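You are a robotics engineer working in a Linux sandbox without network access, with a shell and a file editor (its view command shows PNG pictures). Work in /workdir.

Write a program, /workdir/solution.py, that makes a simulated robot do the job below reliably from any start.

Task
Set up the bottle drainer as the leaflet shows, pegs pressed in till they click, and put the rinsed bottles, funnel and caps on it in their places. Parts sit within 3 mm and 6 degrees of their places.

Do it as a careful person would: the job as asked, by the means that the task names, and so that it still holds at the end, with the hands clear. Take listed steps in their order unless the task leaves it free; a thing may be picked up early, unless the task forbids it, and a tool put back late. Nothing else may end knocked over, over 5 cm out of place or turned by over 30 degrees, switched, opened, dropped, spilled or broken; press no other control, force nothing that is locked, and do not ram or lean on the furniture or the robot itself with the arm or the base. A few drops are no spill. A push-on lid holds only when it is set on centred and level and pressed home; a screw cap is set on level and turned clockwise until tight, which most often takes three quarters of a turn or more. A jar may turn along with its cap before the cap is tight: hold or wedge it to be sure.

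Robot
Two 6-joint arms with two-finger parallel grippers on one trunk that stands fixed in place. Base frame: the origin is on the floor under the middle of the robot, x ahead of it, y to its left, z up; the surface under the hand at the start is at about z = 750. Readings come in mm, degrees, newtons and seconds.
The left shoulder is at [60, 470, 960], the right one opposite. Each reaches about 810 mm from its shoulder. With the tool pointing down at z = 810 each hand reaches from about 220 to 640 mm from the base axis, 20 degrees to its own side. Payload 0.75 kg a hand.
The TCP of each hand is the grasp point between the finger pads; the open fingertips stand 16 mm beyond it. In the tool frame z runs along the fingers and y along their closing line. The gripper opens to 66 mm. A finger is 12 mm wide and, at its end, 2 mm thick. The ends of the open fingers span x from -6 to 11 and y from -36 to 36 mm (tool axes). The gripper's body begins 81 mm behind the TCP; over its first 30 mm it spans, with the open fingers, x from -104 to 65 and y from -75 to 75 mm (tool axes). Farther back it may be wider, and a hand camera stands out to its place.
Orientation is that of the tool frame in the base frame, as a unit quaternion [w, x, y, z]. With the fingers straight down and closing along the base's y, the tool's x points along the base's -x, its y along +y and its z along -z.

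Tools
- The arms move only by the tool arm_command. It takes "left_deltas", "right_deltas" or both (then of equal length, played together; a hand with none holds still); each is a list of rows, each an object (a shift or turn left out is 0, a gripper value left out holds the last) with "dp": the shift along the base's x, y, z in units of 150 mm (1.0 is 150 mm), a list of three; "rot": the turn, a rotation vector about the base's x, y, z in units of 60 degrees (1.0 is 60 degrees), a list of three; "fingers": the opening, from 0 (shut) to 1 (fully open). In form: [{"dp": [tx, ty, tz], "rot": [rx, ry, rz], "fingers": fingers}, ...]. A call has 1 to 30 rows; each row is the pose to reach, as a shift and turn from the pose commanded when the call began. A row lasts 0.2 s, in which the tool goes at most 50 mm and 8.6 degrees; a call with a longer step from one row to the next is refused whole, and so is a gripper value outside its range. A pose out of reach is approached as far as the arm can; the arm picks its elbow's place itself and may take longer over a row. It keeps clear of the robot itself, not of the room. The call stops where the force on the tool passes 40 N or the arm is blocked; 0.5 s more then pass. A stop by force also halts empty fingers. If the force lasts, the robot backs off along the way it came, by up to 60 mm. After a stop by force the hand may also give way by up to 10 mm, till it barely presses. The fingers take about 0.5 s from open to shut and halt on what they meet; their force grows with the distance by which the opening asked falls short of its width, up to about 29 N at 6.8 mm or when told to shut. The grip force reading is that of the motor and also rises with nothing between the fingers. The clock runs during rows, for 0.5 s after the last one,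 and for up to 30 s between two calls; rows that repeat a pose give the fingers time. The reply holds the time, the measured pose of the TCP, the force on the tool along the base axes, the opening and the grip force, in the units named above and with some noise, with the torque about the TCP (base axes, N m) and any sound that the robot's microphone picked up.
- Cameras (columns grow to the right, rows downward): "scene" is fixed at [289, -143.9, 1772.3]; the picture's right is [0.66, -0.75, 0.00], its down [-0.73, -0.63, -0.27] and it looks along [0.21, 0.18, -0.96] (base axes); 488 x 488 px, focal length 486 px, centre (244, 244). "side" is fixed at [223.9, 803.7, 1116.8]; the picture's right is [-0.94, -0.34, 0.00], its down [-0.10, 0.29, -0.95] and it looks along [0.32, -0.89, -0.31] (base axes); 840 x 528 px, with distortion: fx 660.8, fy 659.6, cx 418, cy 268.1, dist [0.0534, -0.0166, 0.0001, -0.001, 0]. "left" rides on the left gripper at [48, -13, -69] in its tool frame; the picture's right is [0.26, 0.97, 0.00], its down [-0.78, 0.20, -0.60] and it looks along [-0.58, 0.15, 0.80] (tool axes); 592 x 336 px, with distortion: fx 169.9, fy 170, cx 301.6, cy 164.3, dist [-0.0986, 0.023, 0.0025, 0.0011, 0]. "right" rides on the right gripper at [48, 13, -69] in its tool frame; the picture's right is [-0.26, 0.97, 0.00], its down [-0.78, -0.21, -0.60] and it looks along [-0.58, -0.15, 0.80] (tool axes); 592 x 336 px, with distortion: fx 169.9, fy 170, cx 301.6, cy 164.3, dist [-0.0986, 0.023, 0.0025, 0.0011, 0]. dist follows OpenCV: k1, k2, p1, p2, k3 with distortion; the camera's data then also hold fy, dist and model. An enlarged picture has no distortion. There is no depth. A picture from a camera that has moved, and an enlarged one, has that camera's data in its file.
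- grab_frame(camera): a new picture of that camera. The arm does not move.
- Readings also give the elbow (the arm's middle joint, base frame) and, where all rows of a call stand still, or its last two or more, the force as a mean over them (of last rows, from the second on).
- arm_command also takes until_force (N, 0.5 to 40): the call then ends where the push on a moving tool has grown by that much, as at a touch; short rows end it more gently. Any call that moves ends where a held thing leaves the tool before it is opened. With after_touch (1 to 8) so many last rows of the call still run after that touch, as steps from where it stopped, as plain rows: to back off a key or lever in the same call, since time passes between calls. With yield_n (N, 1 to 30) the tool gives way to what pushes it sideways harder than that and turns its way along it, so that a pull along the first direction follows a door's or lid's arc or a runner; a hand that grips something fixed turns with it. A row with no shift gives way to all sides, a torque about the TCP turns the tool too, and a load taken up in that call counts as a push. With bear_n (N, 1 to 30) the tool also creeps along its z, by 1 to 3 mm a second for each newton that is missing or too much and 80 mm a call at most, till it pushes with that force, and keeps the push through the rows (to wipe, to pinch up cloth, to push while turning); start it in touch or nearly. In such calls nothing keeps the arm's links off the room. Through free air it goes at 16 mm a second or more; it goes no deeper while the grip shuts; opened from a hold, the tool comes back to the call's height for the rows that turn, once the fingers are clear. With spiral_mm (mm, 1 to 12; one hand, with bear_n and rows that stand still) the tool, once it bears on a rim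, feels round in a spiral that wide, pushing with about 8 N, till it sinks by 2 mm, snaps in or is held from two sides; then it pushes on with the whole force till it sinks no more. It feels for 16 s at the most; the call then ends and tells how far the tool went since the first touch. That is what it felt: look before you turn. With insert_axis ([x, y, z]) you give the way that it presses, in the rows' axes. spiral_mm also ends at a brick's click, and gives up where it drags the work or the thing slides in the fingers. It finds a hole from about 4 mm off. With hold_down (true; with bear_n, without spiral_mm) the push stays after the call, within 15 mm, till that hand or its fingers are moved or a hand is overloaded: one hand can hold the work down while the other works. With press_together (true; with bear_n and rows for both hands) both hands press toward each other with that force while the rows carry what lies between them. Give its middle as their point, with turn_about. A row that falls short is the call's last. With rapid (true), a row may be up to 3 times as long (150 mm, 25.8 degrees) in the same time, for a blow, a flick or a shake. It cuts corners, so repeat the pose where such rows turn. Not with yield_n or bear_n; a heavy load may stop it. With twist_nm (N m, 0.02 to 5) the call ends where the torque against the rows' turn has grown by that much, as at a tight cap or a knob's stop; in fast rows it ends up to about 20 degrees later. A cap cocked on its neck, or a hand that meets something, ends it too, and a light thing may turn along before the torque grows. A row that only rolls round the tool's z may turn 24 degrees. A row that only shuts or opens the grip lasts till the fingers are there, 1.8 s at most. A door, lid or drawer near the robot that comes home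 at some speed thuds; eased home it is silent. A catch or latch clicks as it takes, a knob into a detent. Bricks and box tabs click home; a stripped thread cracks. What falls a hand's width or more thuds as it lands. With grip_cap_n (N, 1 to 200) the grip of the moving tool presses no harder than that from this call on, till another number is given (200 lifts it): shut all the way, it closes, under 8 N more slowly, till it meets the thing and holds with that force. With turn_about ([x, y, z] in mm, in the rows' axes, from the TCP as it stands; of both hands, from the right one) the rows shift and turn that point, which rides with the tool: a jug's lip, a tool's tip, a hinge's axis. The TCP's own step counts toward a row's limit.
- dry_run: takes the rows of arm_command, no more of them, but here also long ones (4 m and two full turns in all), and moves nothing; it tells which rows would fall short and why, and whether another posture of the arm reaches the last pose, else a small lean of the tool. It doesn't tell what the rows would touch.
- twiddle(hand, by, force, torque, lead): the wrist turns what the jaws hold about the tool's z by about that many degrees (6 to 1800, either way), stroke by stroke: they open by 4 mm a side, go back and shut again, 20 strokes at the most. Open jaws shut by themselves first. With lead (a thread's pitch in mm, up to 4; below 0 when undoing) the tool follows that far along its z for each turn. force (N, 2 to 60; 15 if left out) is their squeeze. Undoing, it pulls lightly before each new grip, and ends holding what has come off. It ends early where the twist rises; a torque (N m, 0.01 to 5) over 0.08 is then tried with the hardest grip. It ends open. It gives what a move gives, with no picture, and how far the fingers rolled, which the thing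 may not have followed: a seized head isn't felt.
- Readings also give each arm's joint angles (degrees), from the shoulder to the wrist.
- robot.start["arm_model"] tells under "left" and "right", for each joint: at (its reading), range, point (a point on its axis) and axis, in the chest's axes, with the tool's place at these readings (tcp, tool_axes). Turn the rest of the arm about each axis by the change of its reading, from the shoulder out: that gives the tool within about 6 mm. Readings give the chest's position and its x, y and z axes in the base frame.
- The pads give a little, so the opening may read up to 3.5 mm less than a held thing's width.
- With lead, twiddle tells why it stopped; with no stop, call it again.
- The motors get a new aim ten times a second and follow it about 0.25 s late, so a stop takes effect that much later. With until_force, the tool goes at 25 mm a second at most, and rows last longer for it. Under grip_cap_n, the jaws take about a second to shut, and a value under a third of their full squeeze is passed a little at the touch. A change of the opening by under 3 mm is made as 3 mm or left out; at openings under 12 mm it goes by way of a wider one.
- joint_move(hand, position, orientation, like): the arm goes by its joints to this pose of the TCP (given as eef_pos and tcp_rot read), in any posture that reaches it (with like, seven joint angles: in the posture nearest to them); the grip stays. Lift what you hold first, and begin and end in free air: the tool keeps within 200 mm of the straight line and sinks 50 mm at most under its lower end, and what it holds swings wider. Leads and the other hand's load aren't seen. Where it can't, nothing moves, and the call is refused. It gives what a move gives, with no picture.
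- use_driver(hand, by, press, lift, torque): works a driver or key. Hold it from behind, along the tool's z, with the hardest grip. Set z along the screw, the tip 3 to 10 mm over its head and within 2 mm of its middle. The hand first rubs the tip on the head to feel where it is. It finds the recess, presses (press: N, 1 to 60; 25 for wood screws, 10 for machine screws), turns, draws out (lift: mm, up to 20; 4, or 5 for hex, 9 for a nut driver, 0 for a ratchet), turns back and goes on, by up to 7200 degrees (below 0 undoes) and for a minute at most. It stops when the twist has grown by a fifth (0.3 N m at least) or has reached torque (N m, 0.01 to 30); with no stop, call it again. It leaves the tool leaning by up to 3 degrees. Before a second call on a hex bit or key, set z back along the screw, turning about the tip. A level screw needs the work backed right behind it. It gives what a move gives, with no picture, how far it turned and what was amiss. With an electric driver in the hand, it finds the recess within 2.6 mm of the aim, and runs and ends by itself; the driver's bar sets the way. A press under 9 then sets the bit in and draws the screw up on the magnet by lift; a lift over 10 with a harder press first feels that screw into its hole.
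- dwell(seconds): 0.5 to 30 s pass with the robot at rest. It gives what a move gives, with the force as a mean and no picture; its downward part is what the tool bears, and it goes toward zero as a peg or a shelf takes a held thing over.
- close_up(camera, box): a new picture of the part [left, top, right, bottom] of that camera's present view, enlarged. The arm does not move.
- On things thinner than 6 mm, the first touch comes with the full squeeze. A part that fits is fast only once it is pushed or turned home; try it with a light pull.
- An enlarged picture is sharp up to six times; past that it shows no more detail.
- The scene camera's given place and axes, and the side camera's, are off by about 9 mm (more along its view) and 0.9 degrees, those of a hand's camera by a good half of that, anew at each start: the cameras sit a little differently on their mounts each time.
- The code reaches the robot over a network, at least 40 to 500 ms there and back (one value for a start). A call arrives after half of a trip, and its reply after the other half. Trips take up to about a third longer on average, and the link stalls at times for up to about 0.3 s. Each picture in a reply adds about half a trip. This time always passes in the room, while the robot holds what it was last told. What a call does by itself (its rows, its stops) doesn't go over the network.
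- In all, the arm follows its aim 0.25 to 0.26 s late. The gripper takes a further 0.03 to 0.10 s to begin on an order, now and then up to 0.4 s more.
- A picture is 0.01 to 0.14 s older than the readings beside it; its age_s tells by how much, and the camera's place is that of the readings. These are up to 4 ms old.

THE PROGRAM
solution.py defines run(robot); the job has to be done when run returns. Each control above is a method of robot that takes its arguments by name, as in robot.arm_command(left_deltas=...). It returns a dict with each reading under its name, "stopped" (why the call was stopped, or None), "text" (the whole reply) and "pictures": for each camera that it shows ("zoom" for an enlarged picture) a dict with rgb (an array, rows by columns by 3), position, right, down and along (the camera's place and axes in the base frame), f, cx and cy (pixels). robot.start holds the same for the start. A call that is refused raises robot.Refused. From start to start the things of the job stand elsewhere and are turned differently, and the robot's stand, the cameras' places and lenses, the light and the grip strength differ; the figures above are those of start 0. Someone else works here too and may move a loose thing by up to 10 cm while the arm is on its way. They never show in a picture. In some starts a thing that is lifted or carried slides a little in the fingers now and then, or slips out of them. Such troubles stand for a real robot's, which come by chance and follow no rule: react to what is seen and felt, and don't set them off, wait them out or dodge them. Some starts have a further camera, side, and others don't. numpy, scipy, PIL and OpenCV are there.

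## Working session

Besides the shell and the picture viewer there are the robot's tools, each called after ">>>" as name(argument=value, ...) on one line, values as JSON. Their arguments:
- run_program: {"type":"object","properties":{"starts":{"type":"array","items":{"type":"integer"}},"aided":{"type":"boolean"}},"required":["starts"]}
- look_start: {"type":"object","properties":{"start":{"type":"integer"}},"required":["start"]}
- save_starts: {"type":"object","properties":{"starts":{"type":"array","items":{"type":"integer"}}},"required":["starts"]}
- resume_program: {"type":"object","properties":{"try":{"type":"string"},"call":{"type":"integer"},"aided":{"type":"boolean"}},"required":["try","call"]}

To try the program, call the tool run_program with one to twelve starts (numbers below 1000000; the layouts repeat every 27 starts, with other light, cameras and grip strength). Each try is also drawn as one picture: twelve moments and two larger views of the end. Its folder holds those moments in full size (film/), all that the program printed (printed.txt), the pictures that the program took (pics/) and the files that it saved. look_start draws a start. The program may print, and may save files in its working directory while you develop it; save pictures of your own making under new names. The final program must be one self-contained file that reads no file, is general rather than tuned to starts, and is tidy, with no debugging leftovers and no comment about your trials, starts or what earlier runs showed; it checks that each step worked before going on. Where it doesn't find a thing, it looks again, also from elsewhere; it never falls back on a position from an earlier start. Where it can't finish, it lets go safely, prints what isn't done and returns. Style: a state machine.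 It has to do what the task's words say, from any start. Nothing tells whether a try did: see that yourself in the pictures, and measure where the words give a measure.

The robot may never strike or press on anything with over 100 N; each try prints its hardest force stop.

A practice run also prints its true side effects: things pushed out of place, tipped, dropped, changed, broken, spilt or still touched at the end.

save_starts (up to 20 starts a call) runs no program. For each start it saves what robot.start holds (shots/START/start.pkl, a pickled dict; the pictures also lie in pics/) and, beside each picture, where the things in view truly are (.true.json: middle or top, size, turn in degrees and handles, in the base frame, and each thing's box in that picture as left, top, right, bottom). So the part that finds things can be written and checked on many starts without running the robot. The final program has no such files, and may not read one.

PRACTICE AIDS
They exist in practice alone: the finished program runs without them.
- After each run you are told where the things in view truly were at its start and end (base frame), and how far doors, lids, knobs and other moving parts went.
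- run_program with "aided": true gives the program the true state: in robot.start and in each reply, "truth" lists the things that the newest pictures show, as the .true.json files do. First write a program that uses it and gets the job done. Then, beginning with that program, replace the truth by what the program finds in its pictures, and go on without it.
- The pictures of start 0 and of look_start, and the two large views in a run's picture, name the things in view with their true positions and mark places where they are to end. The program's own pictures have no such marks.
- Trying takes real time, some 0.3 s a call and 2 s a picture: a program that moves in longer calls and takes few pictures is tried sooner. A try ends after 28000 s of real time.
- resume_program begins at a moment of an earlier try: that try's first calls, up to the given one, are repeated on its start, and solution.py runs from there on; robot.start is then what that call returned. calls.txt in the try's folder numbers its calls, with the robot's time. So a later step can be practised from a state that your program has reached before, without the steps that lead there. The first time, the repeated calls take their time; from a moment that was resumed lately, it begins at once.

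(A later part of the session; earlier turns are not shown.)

```bash
cd /workdir; cat src/a_geometry.py src/b_shapes.py src/c_vision.py
```

```text
"""Sets up the bottle drainer and loads it with the bottles, the funnel and the caps.

Lengths are in mm and angles in degrees. Poses are 4x4 matrices, or stacks of them.
"""
import copy
from collections import namedtuple

import cv2
import numpy as np
from scipy.optimize import least_squares
from scipy.spatial.distance import cdist
from scipy.spatial.transform import Rotation

X, Y, Z = 0, 1, 2


class Trouble(Exception):
    """A step did not work."""


# ---------------------------------------------------------------- geometry

def shift(*offset):
    offset = np.asarray(offset[0] if len(offset) == 1 else offset, float)
    pose = np.zeros(offset.shape[:-1] + (4, 4)) + np.eye(4)
    pose[..., :3, 3] = offset
    return pose


def spin(axis, degrees):
    angle, i, j = np.radians(degrees), (axis + 1) % 3, (axis + 2) % 3
    pose = np.zeros(np.shape(angle) + (4, 4)) + np.eye(4)
    pose[..., i, i] = pose[..., j, j] = np.cos(angle)
    pose[..., j, i], pose[..., i, j] = np.sin(angle), -np.sin(angle)
    return pose


def twist(vector):
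    """The pose for a shift and a rotation vector."""
    vector = np.array(vector, float)
    pose = shift(vector[..., :3])
    turns = Rotation.from_rotvec(vector[..., 3:].reshape(-1, 3), degrees=True)
    pose[..., :3, :3] = turns.as_matrix().reshape(pose.shape[:-2] + (3, 3))
    return pose


def untwist(pose):
    turns = Rotation.from_matrix(pose[..., :3, :3].reshape(-1, 3, 3)).as_rotvec(degrees=True)
    return np.concatenate([at(pose), turns.reshape(at(pose).shape)], -1)


def inv(pose):
    return np.linalg.inv(pose)


def at(pose):
    return pose[..., :3, 3]


def carry(pose, points):
    return np.asarray(points, float) @ np.swapaxes(pose[..., :3, :3], -1, -2) + at(pose)[..., None, :]


def norm(vectors):
    return np.linalg.norm(vectors, axis=-1)


def change(first, second):
    """Shift and turn from one pose to another, along the world's axes."""
    step = untwist(second @ inv(first))
    step[..., :3] = at(second) - at(first)
    return step


def moved(pose, step):
    step = np.asarray(step, float)
    return shift(at(pose)) @ twist(step) @ shift(-at(pose)) @ pose


def between(first, second, count):
    return moved(first, np.linspace(0, 1, count + 1)[1:, None] * change(first, second))


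def yaw(pose):
    return np.degrees(np.arctan2(pose[1, 0], pose[0, 0]))


def level(pose, height):
    return shift(pose[0, 3], pose[1, 3], height) @ spin(Z, yaw(pose))


def aimed(heading, tilt, roll=0.0):
    """A tool attitude: fingers tilted from straight down toward a heading."""
    return spin(Z, heading) @ spin(Y, 180.0 - np.asarray(tilt)) @ spin(Z, roll)


def ramp(value, low, high):
    return np.clip((value - low) / (high - low), 0, 1)


def grid(*axes):
    return np.stack(np.meshgrid(*axes, indexing='ij'), -1).reshape(-1, len(axes)).astype(float)


# ---------------------------------------------------------------- the things

TABLE, DECK, TRAY = 750.0, 770.5, 754.0
HUES = {'teal': (181, 16, .2), 'green': (112, 22, .2), 'orange': (22, 6.5, .36), 'pink': (344, 13, .2),
        'purple': (271, 20, .2), 'yellow': (47, 8, .46), 'red': (4, 10, .3), 'blue': (220, 14, .2)}


def likeness(rgb, colour):
    """How well white-balanced pixels match a colour, from 0 to 1."""
    hue, strength, value = np.moveaxis(cv2.cvtColor(rgb, cv2.COLOR_RGB2HSV), -1, 0)
    if colour == 'white':
        return ramp(strength, .34, .22) * ramp(value, .42, .56)
    if colour == 'grey':
        return ramp(strength, .3, .18) * ramp(value, .2, .3) * ramp(value, .82, .68)
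    if colour == 'black':
        return ramp(strength, .42, .3) * ramp(value, .55, .42)
    middle, width, pale = HUES[colour]
    off = np.abs((hue - middle + 180) % 360 - 180)
    return ramp(off, 1.3 * width, .7 * width) * ramp(strength, pale - .06, pale + .06) * ramp(value, .1, .18)


class Solid:
    """A box whose upright edges are rounded, as an obstacle."""

    def __init__(self, pose, half, radius=0.0):
        self.pose, self.half, self.radius = pose, np.array(half, float), radius

    def placed(self, pose):
        return Solid(pose @ self.pose, self.half, self.radius)

    def distance(self, points):
        over = np.abs((points - at(self.pose)) @ self.pose[:3, :3]) - self.half
        x, y, z = over[..., X] + self.radius, over[..., Y] + self.radius, over[..., Z]
        side = np.hypot(np.maximum(x, 0), np.maximum(y, 0)) + np.minimum(np.maximum(x, y), 0) - self.radius
        return np.hypot(np.maximum(side, 0), np.maximum(z, 0)) + np.minimum(np.maximum(side, z), 0)


def block(xs, ys, zs):
    limits = np.array([xs, ys, zs], float)
    return Solid(shift(limits.mean(1)), (limits[:, 1] - limits[:, 0]) / 2)


def open_box(x, y, wall, low, floor, rim):
    solids = [block((-x, x), (-y, y), (low, floor))]
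    for way in (1, -1):
        solids.append(block(sorted((way * x, way * (x - wall))), (-y, y), (low, rim)))
        solids.append(block((-x, x), sorted((way * y, way * (y - wall))), (low, rim)))
    return solids


class Piece:
    """A convex body, given by cross-sections (height, half depth, half width, squareness)."""

    def __init__(self, sections, y=0.0):
        angle = np.radians(np.arange(0, 360, 7.5))
        circle = np.c_[np.cos(angle), np.sin(angle)]
        rings = [np.c_[circle / np.linalg.norm(circle, power, axis=1)[:, None] * [a, b] + [0, y], z + 0 * angle]
                 for z, a, b, power in sections]
        self.corners = np.concatenate(rings)
        self.solids, self.balls = [], []
        for low, high in zip(sections, sections[1:]):
            cuts = np.linspace(low, high, 2 + int(abs(high[2] - low[2]) // 7))
            for (z0, a0, b0, _), (z1, a1, b1, power) in zip(cuts, cuts[1:]):
                a, b = max(a0, a1), max(b0, b1)
                self.solids.append(Solid(shift(0, y, (z0 + z1) / 2), (a, b, (z1 - z0) / 2), a * min(1, 2.2 / power)))
        heights, depths, widths = np.array(sections, float).T[:3]
        for z in np.linspace(heights[0], heights[-1], 2 + int(np.ptp(heights) // 7)):
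            a, b = np.interp(z, heights, depths), np.interp(z, heights, widths)
            size = min(a, 4.0)
            count = 1 if b < 6 else int(b // 2) + 4
            turn = np.arange(count) * 2 * np.pi / count
            size = a if count == 1 else size
            height = np.clip(z, heights[0] + size, max(heights[-1] - size, heights[0] + size))
            self.balls += [((a - size) * np.cos(t), y + (b - size) * np.sin(t), height, size) for t in turn]


class Slab:
    """A box, which is recognised by its top face."""

    def __init__(self, half_x, half_y, low, high):
        xs, ys = np.linspace(-half_x, half_x, 9), np.linspace(-half_y, half_y, 13)
        self.corners = np.r_[grid(xs, ys[[0, -1]], [high]), grid(xs[[0, -1]], ys, [high])]
        self.solids = [block((-half_x, half_x), (-half_y, half_y), (low, high))]
        self.balls = grid([5 - half_x, half_x - 5], np.linspace(5 - half_y, half_y - 5, 21), [low + 5], [5])


def turned(*profile, y=0.0):
    return Piece([(z, radius, radius, 2) for z, radius in profile], y)


class Shape:
    """A thing's form. Its z points up when it is in its place; turns are those that leave it the same."""

    def __init__(self, kind, pieces, turns, width=0.0, marks=None):
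        self.kind, self.pieces, self.width, self.marks = kind, pieces, width, marks
        self.turns = spin(Z, np.arange(turns) * 360.0 / turns)
        self.round = turns > 2
        self.solids = [solid for piece in pieces for solid in piece.solids]
        self.balls = np.concatenate([piece.balls for piece in pieces])
        self.corners = np.concatenate([piece.corners for piece in pieces])
        self.top = self.corners[:, Z].max()
        self.middle = (self.corners.min(0) + self.corners.max(0)) / 2


def peg(length):
    return Shape('peg', [turned((-12, 2.8), (-10, 3.9), (0, 3.9)), turned((0, 8), (3, 8), (6.5, 4.6)),
                         turned((6, 4.6), (length - 4.5, 4.6), (length, 2.7))], 24, 9)


def bottle(length, depth, width):
    a, b = depth / 2, width / 2
    body = Piece([(12.4, 11.5, 11.5, 2), (18.7, a - 1, b - 3.6, 2.3), (27, a, b, 2.55),
                  (length - 2, a, b, 2.55), (length, a - 2, b - 2, 2.55)])
    return Shape('bottle', [turned((0, 11.5), (13, 11.5)), body], 2, width)


def deck_marks():
    """Edges of the print on the deck: points, and directions from white to dark."""
    angle = np.arange(16) * np.pi / 8
    out = np.c_[np.cos(angle), np.sin(angle), 0 * angle]
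    marks = [(hole + radius * out, way * out) for hole in HOLES for radius, way in ((10.2, -1), (8, 1), (4.4, -1))]
    for y in np.outer([1, -1], [27.8, 41, 54.2]).ravel():
        for way in (1, -1):
            marks.append((grid(np.linspace(-32, 80, 10), [y - 2 * way], [0]), np.tile([0, way, 0], (10, 1))))
    return [np.concatenate(column) for column in zip(*marks)]


HOLES = grid([58, -8], [82, 0, -82], [0])
STUDS = [88.0, 44.0, 0.0, -44.0, -88.0]
TROUGH_X, TROUGH_DEPTH, RAIL_HEIGHT = -70.0, 8.0, 16.0
DRAINER = Shape('drainer', [Slab(98.2, 128.2, 0, 5)], 1, marks=deck_marks())
LONG_PEG, SHORT_PEG = peg(132), peg(96)
BIG_BOTTLE, SMALL_BOTTLE = bottle(121, 34.4, 48), bottle(85, 31.4, 40)
FUNNEL = Shape('funnel', [turned((0, 28.5), (6, 28.5), (38, 9)), turned((37, 9), (66, 9))], 24, 18)
CAP = Shape('cap', [turned((0, 14.7), (16.5, 14.7), (18, 13.3))], 24, 29.5)
RAIL = Shape('rail', [Slab(16.8, 109.8, 0, RAIL_HEIGHT)] + [turned((16, 7), (26, 7), (29, 5), y=y) for y in STUDS], 2, 14)
HOLDER = Shape('holder', [Slab(13, 118, -16, 0)], 2)
PARTS_TRAY = Shape('tray', [Slab(104, 131, -12, 0)], 2)
BOTTLE_TRAY = Shape('tray', [Slab(154, 123, -12, 0)], 2)
TRAY_RIM, HOLDER_TOP, MOUTH_HEIGHT = 766.0, 770.0, 13.0


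class Thing:
    """A part of the job.

    place is where it belongs on the deck, on top of base, and seat where it was put there. While it is loose,
    pose is where it lies, and slot a peg's spot along the holder. home is where it was last taken from.
    """

    def __init__(self, name, shape, colour, place, base=None):
        self.name, self.shape, self.colour, self.place, self.base = name, shape, colour, place, base
        self.pose = self.seat = self.home = self.slot = None
        self.done, self.tries = False, 0

    def miss(self):
        """How far the seat is from the place, in mm and in degrees."""
        off = inv(self.place) @ self.seat
        ends = np.outer([0, self.shape.top], [0, 0, 1])
        turn = np.degrees(np.arccos(min(off[Z, Z], 1)))
        if not self.shape.round:
            turn = norm(untwist(off @ self.shape.turns)[:, 3:]).min()
        return norm(carry(off, ends) - ends).max(), turn


def leaflet():
    """The parts in the order of the leaflet."""
    sides = 'left', 'middle', 'right'
    back = [Thing(f'{side} long peg', LONG_PEG, 'teal', shift(hole)) for side, hole in zip(sides, HOLES[:3])]
    front = [Thing(f'{side} short peg', SHORT_PEG, 'grey', shift(hole)) for side, hole in zip(sides, HOLES[3:])]
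    for k, thing in enumerate(back + front):
        thing.slot = 100.0 - 40 * k
    rail = Thing('cap rail', RAIL, 'teal', shift(TROUGH_X, 0, -TROUGH_DEPTH))
    things = back + [rail] + front + [Thing('funnel', FUNNEL, 'red', back[1].place, back[1])]
    for colour, shape, base in (('green', BIG_BOTTLE, back[2]), ('pink', BIG_BOTTLE, back[0]),
                                ('purple', SMALL_BOTTLE, front[1]), ('orange', SMALL_BOTTLE, front[0]),
                                ('yellow', SMALL_BOTTLE, front[2])):
        things.append(Thing(f'{colour} bottle', shape, colour, base.place @ shift(0, 0, MOUTH_HEIGHT), base))
    return things + [Thing(f'cap {k + 1}', CAP, 'white', rail.place @ shift(0, y, RAIL_HEIGHT), rail)
                     for k, y in enumerate(STUDS)]


# ---------------------------------------------------------------- seeing

def camera_pose(picture):
    pose = shift(picture['position'])
    pose[:3, :3] = Rotation.from_matrix(np.transpose([picture[k] for k in ('right', 'down', 'along')])).as_matrix()
    return pose


def lens(picture):
    return np.array([[picture['f'], 0, picture['cx'] - .5],
                     [0, picture.get('fy', picture['f']), picture['cy'] - .5], [0, 0, 1]])


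class View:
    """A white-balanced picture without distortion, and where it was taken from."""

    def __init__(self, picture, pose, white):
        self.lens, self.pose, rgb = lens(picture), pose, picture['rgb']
        if 'dist' in picture:
            rgb = cv2.undistort(rgb, self.lens, np.array(picture['dist'], float))
        self.raw = rgb
        self.rgb = (rgb / np.asarray(white)).astype(np.float32)
        self.size = np.array(rgb.shape[1::-1])
        self.hidden = np.zeros(rgb.shape[:2], np.uint8)

    def project(self, points):
        """Pixels and depths of points in the world."""
        local = (points - at(self.pose)) @ self.pose[:3, :3]
        depth = np.maximum(local[..., Z], 1e-3)
        return (local @ self.lens.T)[..., :2] / depth[..., None], depth

    def back(self, pixels, height):
        """Where the rays through some pixels meet a level plane."""
        rays = np.c_[pixels, np.ones(len(pixels))] @ (self.pose[:3, :3] @ inv(self.lens)).T
        return at(self.pose) + rays * ((height - self.pose[2, 3]) / rays[:, Z])[:, None]

    def sample(self, pixels, image=None):
        pixels = np.clip(pixels, -1e4, 1e4).astype(np.float32)
        return cv2.remap(self.rgb if image is None else image, pixels[..., 0], pixels[..., 1], cv2.INTER_LINEAR)

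    def paint(self, mask, corners):
        pixels, depth = self.project(corners)
        if (depth > 12).sum() > 2:
            hull = cv2.convexHull(np.round(pixels[depth > 12] * 16).astype(np.int32))
            cv2.fillConvexPoly(mask, hull, 1, shift=4)

    def silhouette(self, shape, pose):
        mask = np.zeros_like(self.hidden)
        for piece in shape.pieces:
            self.paint(mask, carry(pose, piece.corners))
        return mask

    def masked(self, cover, margin):
        view = copy.copy(self)
        view.hidden = self.hidden | cv2.dilate(cover, np.ones((margin, margin)))
        return view

    def hide_balls(self, balls):
        pixels, depth = self.project(balls[:, :3])
        for pixel, far, radius in zip(pixels, depth, balls[:, 3]):
            if far > 2 * radius + 12 and np.abs(pixel).max() < 1e4:
                cv2.circle(self.hidden, (int(pixel[0]), int(pixel[1])), int(self.lens[0, 0] * radius / far) + 1, 1, -1)

    def shows(self, pixels, depth):
        inside = (pixels > 4).all(-1) & (pixels < self.size - 5).all(-1) & (depth > 20)
        column, row = np.clip(pixels, 0, self.size - 1).astype(int).T
        return inside & (self.hidden[row, column] == 0)


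def around(shape, pose, margin):
    """Points that enclose a thing."""
    box = grid(*np.transpose([shape.corners.min(0), shape.corners.max(0)]))
    return (carry(pose, box)[:, None] + margin * np.r_[np.eye(3), -np.eye(3)]).reshape(-1, 3)


def outline(view, shape, pose, with_marks):
    """Points on a thing's visible contour (in its own frame) and their outward normals in the picture."""
    points, ahead, hulls = [], [], []
    for piece in shape.pieces:
        pixels, depth = view.project(carry(pose, piece.corners))
        pixels, corners = pixels[depth > 12].astype(np.float32), piece.corners[depth > 12]
        if len(corners) < 3:
            continue
        order = cv2.convexHull(pixels, clockwise=False, returnPoints=False)[:, 0]
        loop = corners[np.r_[order, order[0]]]
        length = np.r_[0, np.cumsum(norm(np.diff(loop, axis=0)))]
        along = np.arange(.5, length[-1] - .5, max(1.5, length[-1] / 160))
        points.append(np.transpose([np.interp(along, length, c) for c in loop.T]))
        ahead.append(np.transpose([np.interp(along + .5, length, c) - np.interp(along - .5, length, c)
                                   for c in loop.T]))
    if not points:
        return np.zeros((0, 3)), np.zeros((0, 2))
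    points, ahead = np.concatenate(points), np.concatenate(ahead)
    contour = len(points)
    if with_marks and shape.marks is not None:
        points, ahead = np.r_[points, shape.marks[0]], np.r_[ahead, np.cross(shape.marks[1], [0, 0, 1])]
    pixels, depth = view.project(carry(pose, points))
    tangent = view.project(carry(pose, points + .3 * ahead))[0] - pixels
    normals = tangent[:, ::-1] * [1, -1] / np.maximum(norm(tangent), 1e-9)[:, None]
    covered = view.sample((pixels + 2 * normals)[None], view.silhouette(shape, pose))[0] > 0
    covered[contour:] = False
    keep = view.shows(pixels, depth) & ~covered
    return points[keep], normals[keep]


def find_edges(view, pixels, normals, reach, colour):
    """Looks along each normal for the edge of a colour: offsets in pixels, and how sure each is."""
    steps = np.arange(-24, 25)
    step = np.maximum(reach / 19, .3)
    rgb = view.sample(pixels[:, None] + (step[:, None] * steps)[..., None] * normals[:, None])
    alike = cv2.blur(likeness(rgb, colour), (5, 1))
    smooth = cv2.GaussianBlur(rgb, (5, 1), 1.1)
    middle = np.arange(5, 44)
    inner, outer = smooth[:, middle - 2], smooth[:, middle + 2]
    contrast = norm(inner - outer)
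    peak = np.zeros(contrast.shape, bool)
    peak[:, 1:-1] = (contrast[:, 1:-1] >= contrast[:, :-2]) & (contrast[:, 1:-1] > contrast[:, 2:])
    if colour == 'white':
        peak &= inner.min(-1) > outer.min(-1) - .12
    offsets = step[:, None] * steps[middle]
    score = peak * contrast / (contrast + .1) * alike[:, middle - 4] * (1 - .55 * alike[:, middle + 4])
    best = np.clip((score * np.exp(-.7 * (offsets / np.maximum(reach, 1.5)[:, None]) ** 2)).argmax(1), 1, 37)
    rows = np.arange(len(best))
    before, top, after = (contrast[rows, best + k] for k in (-1, 0, 1))
    fine = np.clip((before - after) / (2 * (before - 2 * top + after) - 1e-9), -.5, .5)
    return offsets[rows, best] + fine * step, score[rows, best]


class Fit:
    """Moves a thing's model till its contour lies on the edges in some views.

    spread tells how far the guess may be off along and about the axes of the frame `about`;
    support is the share of the visible contour that was found.
    """

    def __init__(self, views, shape, colour, guess, spread, about=None, reach=6.0):
        about = shift(carry(guess, [shape.middle])[0]) if about is None else about
        self.pose, self.step, self.spread = guess, np.zeros(6), np.array(spread, float)
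        self.place = lambda step: about @ twist(step) @ inv(about) @ guess
        reaches = [reach]
        while reaches[-1] > 1.3:
            reaches.append(reaches[-1] * .6)
        for reach in [reach] + reaches + reaches[-1:]:
            edges = [self.edges(view, shape, colour, reach) for view in views]
            self.improve([edge for edge in edges if edge])
        self.seen = sum(len(edge[1]) for edge in edges if edge)
        self.support = self.found / max(self.seen, 1)
        if shape.round:
            self.pose = self.pose @ spin(Z, -yaw(inv(guess) @ self.pose))

    def edges(self, view, shape, colour, reach):
        points, normals = outline(view, shape, self.pose, reach < 3)
        if not len(points):
            return None
        pixels, depth = view.project(carry(self.pose, points))
        reach = reach * view.lens[0, 0] / depth
        offsets, sure = find_edges(view, pixels, normals, reach, colour)
        return view, points, normals, pixels + offsets[:, None] * normals, sure, np.maximum(reach / 3, .5)

    def improve(self, edges):
        self.found, self.information = 0, np.zeros((6, 6))
        if not edges:
            return
        sure, scale = (np.concatenate([edge[k] for edge in edges]) for k in (4, 5))
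        for _ in range(4):
            poses = self.place(self.step + np.r_[np.zeros((1, 6)), .01 * np.eye(6)])
            misses = np.concatenate([((view.project(carry(poses, points))[0] - found) * normals).sum(-1)
                                     for view, points, normals, found, _, _ in edges], -1)
            slope = (misses[1:] - misses[0]) / .01
            weight = ramp(sure, .1, .5) / (1 + (misses[0] / scale) ** 2) / (scale + .5) ** 2
            self.information = (slope * weight) @ slope.T
            pull = (slope * weight) @ misses[0] + self.step / self.spread ** 2
            self.step = self.step - np.linalg.solve(self.information + np.diag(self.spread ** -2.), pull)
        self.pose = self.place(self.step)
        self.found = int(((sure > .15) & (np.abs(misses[0]) < 1.5 * scale + .3)).sum())


def spot(view, shape, colour, attitudes, middle, half, count=1):
    """Template search on a level plane: the best resting poses of a thing within a rectangle."""
    pitch = max(1.0, shape.top / 60, np.ptp(shape.corners[:, Y]) / 90)
    margin = norm(shape.corners - shape.middle).max() * 1.2 + 10
    found, alike = [], likeness(view.rgb, colour) * (view.hidden == 0)
    for attitude in attitudes:
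        centre = carry(attitude, [shape.middle])[0]
        pose = shift(middle[X] - centre[X], middle[Y] - centre[Y], 0) @ attitude

        def plan(reach):
            xs, ys = (pitch * np.arange(-int(r / pitch), int(r / pitch) + 1) for r in reach)
            points = grid(middle[X] + xs, middle[Y] + ys, [centre[Z]])
            return view.project(points)[0].reshape(len(xs), len(ys), 2)
        inside = view.sample(plan([margin, margin]), view.silhouette(shape, pose).astype(np.float32))
        band = cv2.dilate(inside, np.ones((9, 9))) - inside
        template = inside / max(inside.sum(), 1) - .7 * band / max(band.sum(), 1)
        scores = cv2.matchTemplate(view.sample(plan(np.add(half, margin)), alike), template, cv2.TM_CCORR)
        for _ in range(count):
            cell = np.array(np.unravel_index(scores.argmax(), scores.shape))
            offset = (cell - (np.array(scores.shape) - 1) / 2) * pitch
            found.append((float(scores.max()), shift(*offset, 0) @ pose))
            cv2.circle(scores, (int(cell[1]), int(cell[0])), int(22 / pitch), -1, -1)
    return sorted(found, key=lambda hit: -hit[0])


def whiteness(view, deck):
    """A camera's colour of white, from the deck."""
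    points = carry(deck, grid(np.arange(-90, 90, 3), np.arange(-120, 120, 3), [0]))
    pixels, depth = view.project(points)
    rgb = view.sample(pixels[view.shows(pixels, depth)][None], view.raw)[0].astype(float)
    bright = np.percentile(rgb[:, 1], 70)
    plain = rgb[(rgb.max(1) < 250) & (rgb.min(1) > .65 * rgb.max(1)) & (rgb[:, 1] > .55 * bright)]
    return bright * (np.median(plain / plain[:, 1:2], 0) if len(plain) > 30 else np.array([1, 1, .9]))
```

```bash
cd /workdir; cat src/e_plan.py
```

```text
# ---------------------------------------------------------------- planning

def clearances(solids, balls):
    """Each ball's distance from the nearest solid, up to 40 mm."""
    gaps = np.full(balls.shape[:-1], 40.0)
    flat, out = balls.reshape(-1, 4), gaps.reshape(-1)
    for solid in solids if len(flat) else ():
        size = np.abs(solid.pose[:3, :3]) @ solid.half + 40
        near = np.flatnonzero(np.abs(flat[:, Z] - solid.pose[Z, 3]) < size[Z] + flat[:, 3])
        near = near[(np.abs(flat[near, :2] - at(solid.pose)[:2]) < size[:2] + flat[near, 3:]).all(1)]
        out[near] = np.minimum(out[near], solid.distance(flat[near, :3]) - flat[near, 3])
    return gaps


def gap_between(balls, others):
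    apart = cdist(balls.reshape(-1, 4)[:, :3], others[:, :3]) - others[:, 3]
    return (apart.min(-1).reshape(balls.shape[:-1]) - balls[..., 3]).min(-1)


def strain(q):
    """A cost of postures that are stretched or near a limit; infinite beyond one."""
    room = np.nan_to_num(np.minimum(q - LIMITS[:, 0], LIMITS[:, 1] - q), nan=-1)
    cost = (ramp(room, np.array([10, 12, 25, 15, 20, 12]), 0) ** 2 * [1, 1, 2, 1, 1, 1]).sum(-1)
    return np.where((room > 0).all(-1), cost, np.inf)


def crowding(gaps, least, plenty):
    return np.where(gaps > least, 3 * ramp(gaps, plenty, least) ** 2, np.inf)


def rate(arm, ways, opening, solids):
    """The cost of each row of tool poses, from the arm's strain and the hand's room."""
    q = arm.joints(ways)
    cost = strain(q).max(-1) + np.nan_to_num(np.ptp(q, axis=-2).max(-1) / 60) ** 2
    good = np.isfinite(cost)
    if good.any():
        gaps = clearances(solids, arm.balls(q[good], opening, load=False)).min(-2)
        tips = np.flatnonzero(hand_balls(arm.side, opening)[:, Z] > -10)
        cost[good] += crowding(gaps[:, tips].min(-1), 0, 4) + crowding(np.delete(gaps, tips, -1).min(-1), 2, 14)
    return cost


def grips(shape):
    """Poses of the tool in a thing's frame, with the cost of carrying and of setting the thing so."""
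    top, rolls = shape.top, [0, 180]
    if shape.kind == 'peg':
        ideal, setting = 45, np.r_[grid([38, 50], [35, 45, 52, 60, 68], [0], [4]), grid([44], [60, 68], [0], [12.5])]
        carrying = np.r_[grid([top - 14], [0, 25, 45, 65], rolls, [4]), grid([top - 24], [70, 90, 110], rolls, [12.5])]
    elif shape.kind == 'rail':
        ideal, setting, carrying = 25, grid([24], [0, 15, 25, 35, 45], rolls, [9]), np.zeros((0, 4))
    elif shape.kind == 'cap':
        ideal, setting = 25, grid([12], [0, 15, 25, 35, 42, 48], rolls, [8])
        carrying = np.r_[grid([9], [60, 90], rolls, [6]), grid([5], [140, 160, 180], rolls, [12])]
    elif shape.kind == 'funnel':
        ideal, setting = 30, grid([48, 59], [10, 20, 30, 40, 50, 60, 75], rolls, [7])
        carrying = grid([56], [0, 90], rolls, [7])
    else:
        ideal, setting = 60, grid(top - np.array([14, 26, 45]), [35, 45, 55, 65, 75, 90], rolls, [5])
        carrying = np.r_[grid([36, 48], [70, 90, 110, 125], rolls, [5]), grid([top - 14], [110, 140, 180], rolls, [5])]
    height, tilt, roll, depth = np.r_[setting, carrying].T
    poses = shift(np.outer(height, [0, 0, 1])) @ aimed(0, tilt, roll) @ shift(np.outer(depth, [0, 0, -1]) - [1.5, 0, 0])
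    body = hand_balls(1, shape.width + 6)
    gaps = clearances(shape.solids, carry_balls(poses, body[body[:, Z] < -50])).min(-1)
    to_carry = crowding(gaps, 2, 8) + (depth > 10) * 1.5
    to_set = np.where(np.arange(len(poses)) < len(setting), ((tilt - ideal) / 40) ** 2 + roll / 360, np.inf)
    fit = np.isfinite(to_carry)
    return poses[fit], to_carry[fit], to_set[fit]


def roomy(shape):
    """The opening with which the fingers go around a thing."""
    return min(OPEN, shape.width + (10 if shape.kind == 'cap' else 16))


def loose(shape):
    """The opening with which the fingers let a thing go."""
    return shape.width + {'cap': 7, 'bottle': 14}.get(shape.kind, 10)


def hover_height(thing):
    """How far above its place a thing is clear of what it goes on or into."""
    if thing.shape.kind in ('bottle', 'funnel'):
        return thing.base.shape.top - thing.place[Z, 3] + 10
    return {'peg': 19.0, 'rail': 20.0, 'cap': 23.0}[thing.shape.kind]


STANDOFF, LIFT, HANDOVER_COST = 45.0, 30.0, 2.5
LINE_OF_SIGHT = np.array([-.15, 0, .989])      # of a hand's camera past the fingers, in the tool frame
SPOUT_DROPS = (2.0, 12.0, 24.0, 36.0, 48.0)
Move = namedtuple('Move', 'cost arm grip drop', defaults=(0.0,))     # grip: the tool's pose in the thing's frame


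def cheapest(moves):
    return min(moves, key=lambda move: move.cost)


class Room:
    """Where things stand, and what the arms can do there."""

    def __init__(self, things):
        self.things, self.deck, self.centre, self.trays = things, None, None, []
        self.furniture = [block((100, 1100), (-900, 900), (600, TABLE)), block((-300, 165), (-700, 700), (600, 835))]

    def pose(self, thing):
        return thing.pose if thing.seat is None else self.deck @ thing.seat

    def move(self, correction):
        self.deck = correction @ self.deck
        for solids in (self.furniture, self.trays):
            solids[:] = [solid.placed(correction) for solid in solids]
        for thing in self.things:
            thing.pose = None if thing.pose is None else correction @ thing.pose

    def add_tray(self, shape, pose):
        x, y = shape.corners.max(0)[:2]
        self.trays += [solid.placed(level(pose, 0)) for solid in open_box(x, y, 4, TABLE, TRAY, TRAY_RIM)]

    def add_backdrop(self):
        """The leaflet and the basket, as near as they may stand behind the drainer."""
        self.centre = x, y = at(self.deck)[:2]
        board = block((0, 60), (-170, 340), (0, 290)).placed(shift(x + 118, y, TABLE) @ spin(Y, 22))
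        self.furniture += [board, block((x + 80, x + 400), (y - 450, y - 165), (TABLE, TABLE + 85))]

    def fixtures(self):
        drainer = [solid.placed(self.deck) for solid in open_box(98, 128, 3, TABLE - DECK, 0, 5)]
        return self.furniture + self.trays + drainer

    def solids(self, *leaving_out):
        return self.fixtures() + [solid.placed(self.pose(thing)) for thing in self.things
                                  if thing not in leaving_out and self.pose(thing) is not None
                                  for solid in thing.shape.solids]

    def floor(self, point):
        """The height of the table, tray or deck under a point."""
        heights = np.array([TABLE, TRAY, DECK])
        probes = np.c_[np.tile(point[:2], (3, 1)), heights - 1.5, np.zeros(3)]
        return heights[clearances(self.fixtures()[len(self.furniture):], probes) < 0].max(initial=TABLE)

    def allot(self, thing):
        """Gives a place the one of the like loose parts that stands most in the open."""
        alike = [other for other in self.things
                 if other.shape is thing.shape and other.colour == thing.colour and other.seat is None]
        found = [other for other in alike if other.pose is not None]
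        if found:
            best = max(found, key=lambda other: other.pose[Y, 3] if thing.shape is CAP else other.slot or -999)
            for key in ('pose', 'slot'):
                vars(thing)[key], vars(best)[key] = vars(best)[key], vars(thing)[key]

    def takes(self, arm, thing, poses, where=None):
        """For each grip, the best way to take a thing from where it is, or from elsewhere."""
        poses = thing.shape.turns @ poses[:, None]
        tools = (self.pose(thing) if where is None else where) @ poses
        ways = [tools @ shift(0, 0, -STANDOFF), tools @ shift(0, 0, -18), tools, shift(0, 0, LIFT) @ tools]
        cost = rate(arm, np.stack(ways, 2), roomy(thing.shape), self.solids(thing))
        return [Move(row.min(), arm, turned_grips[row.argmin()]) for turned_grips, row in zip(poses, cost)]

    def sets(self, arm, thing, poses):
        """For each grip, the best way to set a thing in its place."""
        poses, solids, moves = thing.shape.turns @ poses[:, None], self.solids(thing), []
        for drop in SPOUT_DROPS if thing.shape is FUNNEL else (0.0,):
            tools = shift(0, 0, drop) @ self.deck @ thing.place @ poses
            ways = [shift(0, 0, height) @ tools for height in np.linspace(0, hover_height(thing) - drop, 4)]
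            cost = rate(arm, np.stack(ways + [tools @ shift(0, 0, -30)], 2), loose(thing.shape), solids) + drop / 12
            moves.append([Move(row.min(), arm, turned_grips[row.argmin()], drop)
                          for turned_grips, row in zip(poses, cost)])
        return [cheapest(choices) for choices in zip(*moves)]

    def final_grips(self, arm, thing):
        """The grips with which an arm can set a thing, the best first."""
        poses, to_carry, to_set = grips(thing.shape)
        fit = np.isfinite(to_set)
        moves = [Move(move.cost + cost, arm, pose) for move, pose, cost
                 in zip(self.sets(arm, thing, poses[fit]), poses[fit], (to_carry + to_set)[fit])]
        return sorted((move for move in moves if np.isfinite(move.cost)), key=lambda move: move.cost)

    def fetching(self, arms, thing):
        """The best way to take a thing, and whether it has to change hands then."""
        poses, to_carry, _ = grips(thing.shape)
        finals = {arm: self.final_grips(arm, thing) for arm in arms}
        direct, passed = [Move(np.inf, None, None)], [Move(np.inf, None, None)]
        for arm, moves in finals.items():
            takes = self.takes(arm, thing, np.array([move.grip for move in moves])) if moves else []
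            direct += [take._replace(cost=take.cost + move.cost) for take, move in zip(takes, moves)]
        for giver, taker in (arms, arms[::-1]):
            if finals[taker] and finals[taker][0].cost + HANDOVER_COST < cheapest(direct).cost:
                takes = [take._replace(cost=take.cost + cost)
                         for take, cost in zip(self.takes(giver, thing, poses), to_carry)]
                for take in sorted(takes, key=lambda take: take.cost)[:24]:
                    if take.cost + finals[taker][0].cost + HANDOVER_COST < cheapest(direct + passed).cost:
                        second = (finals[taker] if thing.shape is FUNNEL
                                  else second_grips(thing.shape, take, finals[taker]))[0]
                        passed.append(take._replace(cost=take.cost + HANDOVER_COST + second.cost))
        best = cheapest(direct + passed)
        if not np.isfinite(best.cost):
            raise Trouble(f'no hand can bring the {thing.name} to its place')
        return best, best.cost < cheapest(direct).cost

    def relay(self, thing, first, seconds):
        """Where on the table, in front of the drainer, one hand leaves a thing for the other: the tool's pose."""
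        choices = []
        for y in np.arange(-80, 81, 20):
            where = level(self.deck @ shift(-142, y, 0), TABLE)
            if clearances(self.solids(thing)[1:], carry_balls(where, thing.shape.balls)).min() > 10:
                leave = self.takes(first.arm, thing, first.grip[None], where)[0]
                take = cheapest(self.takes(seconds[0].arm, thing, np.array([move.grip for move in seconds]), where))
                choices.append(Move(leave.cost + take.cost, first.arm, where @ leave.grip))
        if not choices or not np.isfinite(cheapest(choices).cost):
            raise Trouble(f'there is no spot to leave the {thing.name} for the other hand')
        return cheapest(choices).grip

    def meeting(self, thing, first, seconds):
        """Where in the air one hand gives a thing to the other: its pose, and the taker's move."""
        middle = shift(-thing.shape.middle)
        attitudes = twist(np.c_[np.zeros((2500, 3)), Rotation.random(2500, 1).as_rotvec(degrees=True)])
        points = grid([270, 340, 410], [-90, 0, 90], [1010, 1080])
        poses = (shift(points)[:, None] @ attitudes @ middle).reshape(-1, 4, 4)
        giving = first.arm.joints(poses @ first.grip)
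        cost = strain(giving) + np.abs(giving - first.arm.q).max(-1) / 150 + (poses[:, Z, 3] - 1000) / 200
        poses, cost, solids = poses[np.isfinite(cost)], cost[np.isfinite(cost)], self.solids(thing)
        backs = shift(np.outer([0, STANDOFF, 2 * STANDOFF], [0, 0, -1]))
        for second in seconds:
            ways = [move.arm.joints((poses @ move.grip)[:, None] @ backs) for move in (first, second)]
            total = cost + second.cost + sum(strain(q).max(-1) + np.ptp(q, axis=1).max(-1) / 50 for q in ways)
            for k in np.argsort(total)[:min(60, np.isfinite(total).sum())]:
                hands = [move.arm.balls(q[k], OPEN, load=False) for move, q in zip((first, second), ways)]
                hands.append(carry_balls(poses[k], thing.shape.balls))
                if (min(clearances(solids, balls).min() for balls in hands) > 35
                        and gap_between(hands[0][0, -9:], hands[1][0, -9:]) > 30):
                    return poses[k], second
        raise Trouble(f'the hands cannot meet to pass the {thing.name}')


def second_grips(shape, first, moves):
    """The ways in which a second hand can grip what the first one holds, the best first."""
    backs = shift(np.outer([0, 20, STANDOFF], [0, 0, -1]))
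    holding = carry_balls(first.grip, hand_balls(first.arm.side, shape.width))
    leaving = carry_balls(first.grip @ backs, hand_balls(first.arm.side, loose(shape))).reshape(-1, 4)
    found = []
    for move in moves[:12]:
        poses = shape.turns @ move.grip
        coming = carry_balls(poses[:, None] @ backs, hand_balls(move.arm.side, roomy(shape)))
        gripping = carry_balls(poses, hand_balls(move.arm.side, shape.width))
        gaps = np.minimum(gap_between(coming, holding).min(-1), gap_between(gripping, leaving))
        found += [Move(move.cost + cost, move.arm, pose) for pose, cost in zip(poses, crowding(gaps, 2, 12))]
    return sorted(found, key=lambda move: move.cost)


def route(room, arm, goal, other, opening=None):
    """Waypoints to some joint angles, and the room to spare on them; the shoulder lifts the arm as needed."""
    solids, others = room.solids(arm.held), other.balls()
    lifts = grid([0, 4, 8, 13, 19, 27], [0, 4, 8, 13, 19, 27])
    best = None
    for lift in lifts[np.argsort(lifts.sum(1) + lifts.max(1) / 2)]:
        corners = [arm.q, arm.q - lift[0] * np.eye(6)[1], goal - lift[1] * np.eye(6)[1], goal]
        q = np.concatenate([np.linspace(a, b, 2 + int(np.abs(b - a).max() / 2)) for a, b in zip(corners, corners[1:])])
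        balls = arm.balls(q, max(arm.opening, opening or 0))
        gaps = clearances(solids, balls).min(-1)
        gaps[::3] = np.minimum(gaps[::3], gap_between(balls[::3, ::3], others[::3]) - 10)
        gone = np.r_[0, np.cumsum(norm(np.diff(at(arm.tool(q)), axis=0)))]
        needed = np.minimum(25, np.minimum(gaps[0] - 3 + .2 * gone, gaps[-1] - 3 + .2 * (gone[-1] - gone)))
        spare = (gaps - needed).min()
        if best is None or spare > best[0]:
            best = spare, [corners[k + 1] for k in (0, 1) if lift[k] for _ in range(2)]
        if spare >= 0:
            break
    return best[::-1]


def lookouts(room, arm, target, distances, lowest):
    """Postures in which a hand's camera sees a point past the fingers, and the lines of sight."""
    attitudes = aimed(*grid(np.arange(-180, 180, 20), np.arange(0, 91, 15), np.arange(-180, 180, 30)).T)
    sight = attitudes[:, :3, :3] @ LINE_OF_SIGHT
    steep = -sight[:, Z] > np.sin(np.radians(lowest))
    attitudes, sight = attitudes[steep], sight[steep]
    eyes = np.concatenate([shift(target - far * sight) @ attitudes for far in distances])
    q, sight = arm.joints(eyes @ shift(-at(arm.mount))), np.tile(sight, (len(distances), 1))
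    good = strain(q) < 1.2
    good[good] = clearances(room.solids(), arm.balls(q[good], OPEN)[:, ::2]).min(-1) > 38
    return q[good], sight[good]


def outposts(room, watcher, worker, ways, points):
    """Postures from which an idle hand sees some points from the side, clear of the working hand; the best first."""
    target = (at(room.deck) + points.mean(0)) / 2
    q, sight = lookouts(room, watcher, target, (300, 370, 440), 24)
    toward = target - at(watcher.camera())
    if 250 < norm(toward) < 480 and toward @ watcher.tool()[:3, :3] @ LINE_OF_SIGHT > .97 * norm(toward):
        q, sight = np.r_[[watcher.q], q], np.r_[[toward / norm(toward)], sight]
    postures = worker.joints(ways)
    hand, lenses = worker.balls(postures, load=False)[:, ::2], at(watcher.camera(q))
    lines = points[:, None] + np.linspace(.08, .6, 14)[:, None] * (lenses[:, None] - points)[:, :, None]
    lines = np.concatenate([lines, np.zeros(lines.shape[:-1] + (1,))], -1)
    blocked = np.minimum(clearances(room.solids(), lines).min(-1), gap_between(lines, hand[0])) < 3
    own, far = points.mean(0) - at(worker.camera(postures[0])), np.abs(q - watcher.q).max(1)
    cost = (strain(q) + 4 * blocked.mean(1) + 2.5 * (sight @ own / norm(own)) ** 2 + 6 * (sight[:, Z] + .6) ** 2
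            + norm(lenses - target) / 200 + np.minimum(far, 8 + far / 10) / 10)
    q = q[np.argsort(cost)[:200]]
    return q[gap_between(watcher.balls(q, OPEN)[:, ::2], np.r_[hand.reshape(-1, 4), worker.balls()]) > 45]


def telling_postures(arm, q, deck, count):
    """Those among some postures whose pictures of the deck tell most about an arm's errors."""
    loose_errors = ARM_FREEDOM * np.r_[np.ones(12), 10, 10, 1]
    seen = np.array([inv(arm.camera(q, arm.errors + step)) @ deck for step in .01 * np.diag(loose_errors)])
    slopes = np.moveaxis(untwist(inv(inv(arm.camera(q)) @ deck) @ seen), 0, -1) / .01
    news = np.einsum('nia,nib,i->nab', slopes, slopes, np.array([.4, .4, .6, .15, .15, .08]) ** -2.)
    known, chosen, last = np.eye(15), [], arm.q
    for _ in range(count):
        gain = np.linalg.slogdet(known + news)[1] - np.abs(q - last).max(1) / 150
        known, last = known + news[gain.argmax()], q[gain.argmax()]
        chosen.append(last)
    ordered = [arm.q]
    while chosen:
        ordered.append(chosen.pop(int(np.argmin([np.abs(p - ordered[-1]).max() for p in chosen]))))
    return ordered[1:]


def fit_errors(arms, sightings, deck):
    """Fits the arms' errors and the deck's pose to the deck as their cameras saw it."""
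    def unpack(values):
        errors = dict(zip(arms, values[3:].reshape(-1, 15) * ARM_FREEDOM))
        return errors, deck @ twist([20 * values[0], 20 * values[1], 0, 0, 0, 2 * values[2]])

    def misses(values):
        errors, pose = unpack(values)
        return np.concatenate([values] + [weight @ untwist(inv(arm.camera(q, errors[arm]) @ seen) @ pose)
                                          for arm, q, seen, weight in sightings])
    start = np.concatenate([np.zeros(3)] + [arm.errors / ARM_FREEDOM for arm in arms])
    result = least_squares(misses, start, loss='soft_l1', f_scale=2, max_nfev=25, xtol=1e-4)
    errors, pose = unpack(result.x)
    for arm in arms:
        arm.errors = errors[arm]
    return pose, np.abs(result.fun[len(start):].reshape(-1, 6)).max(1)
```

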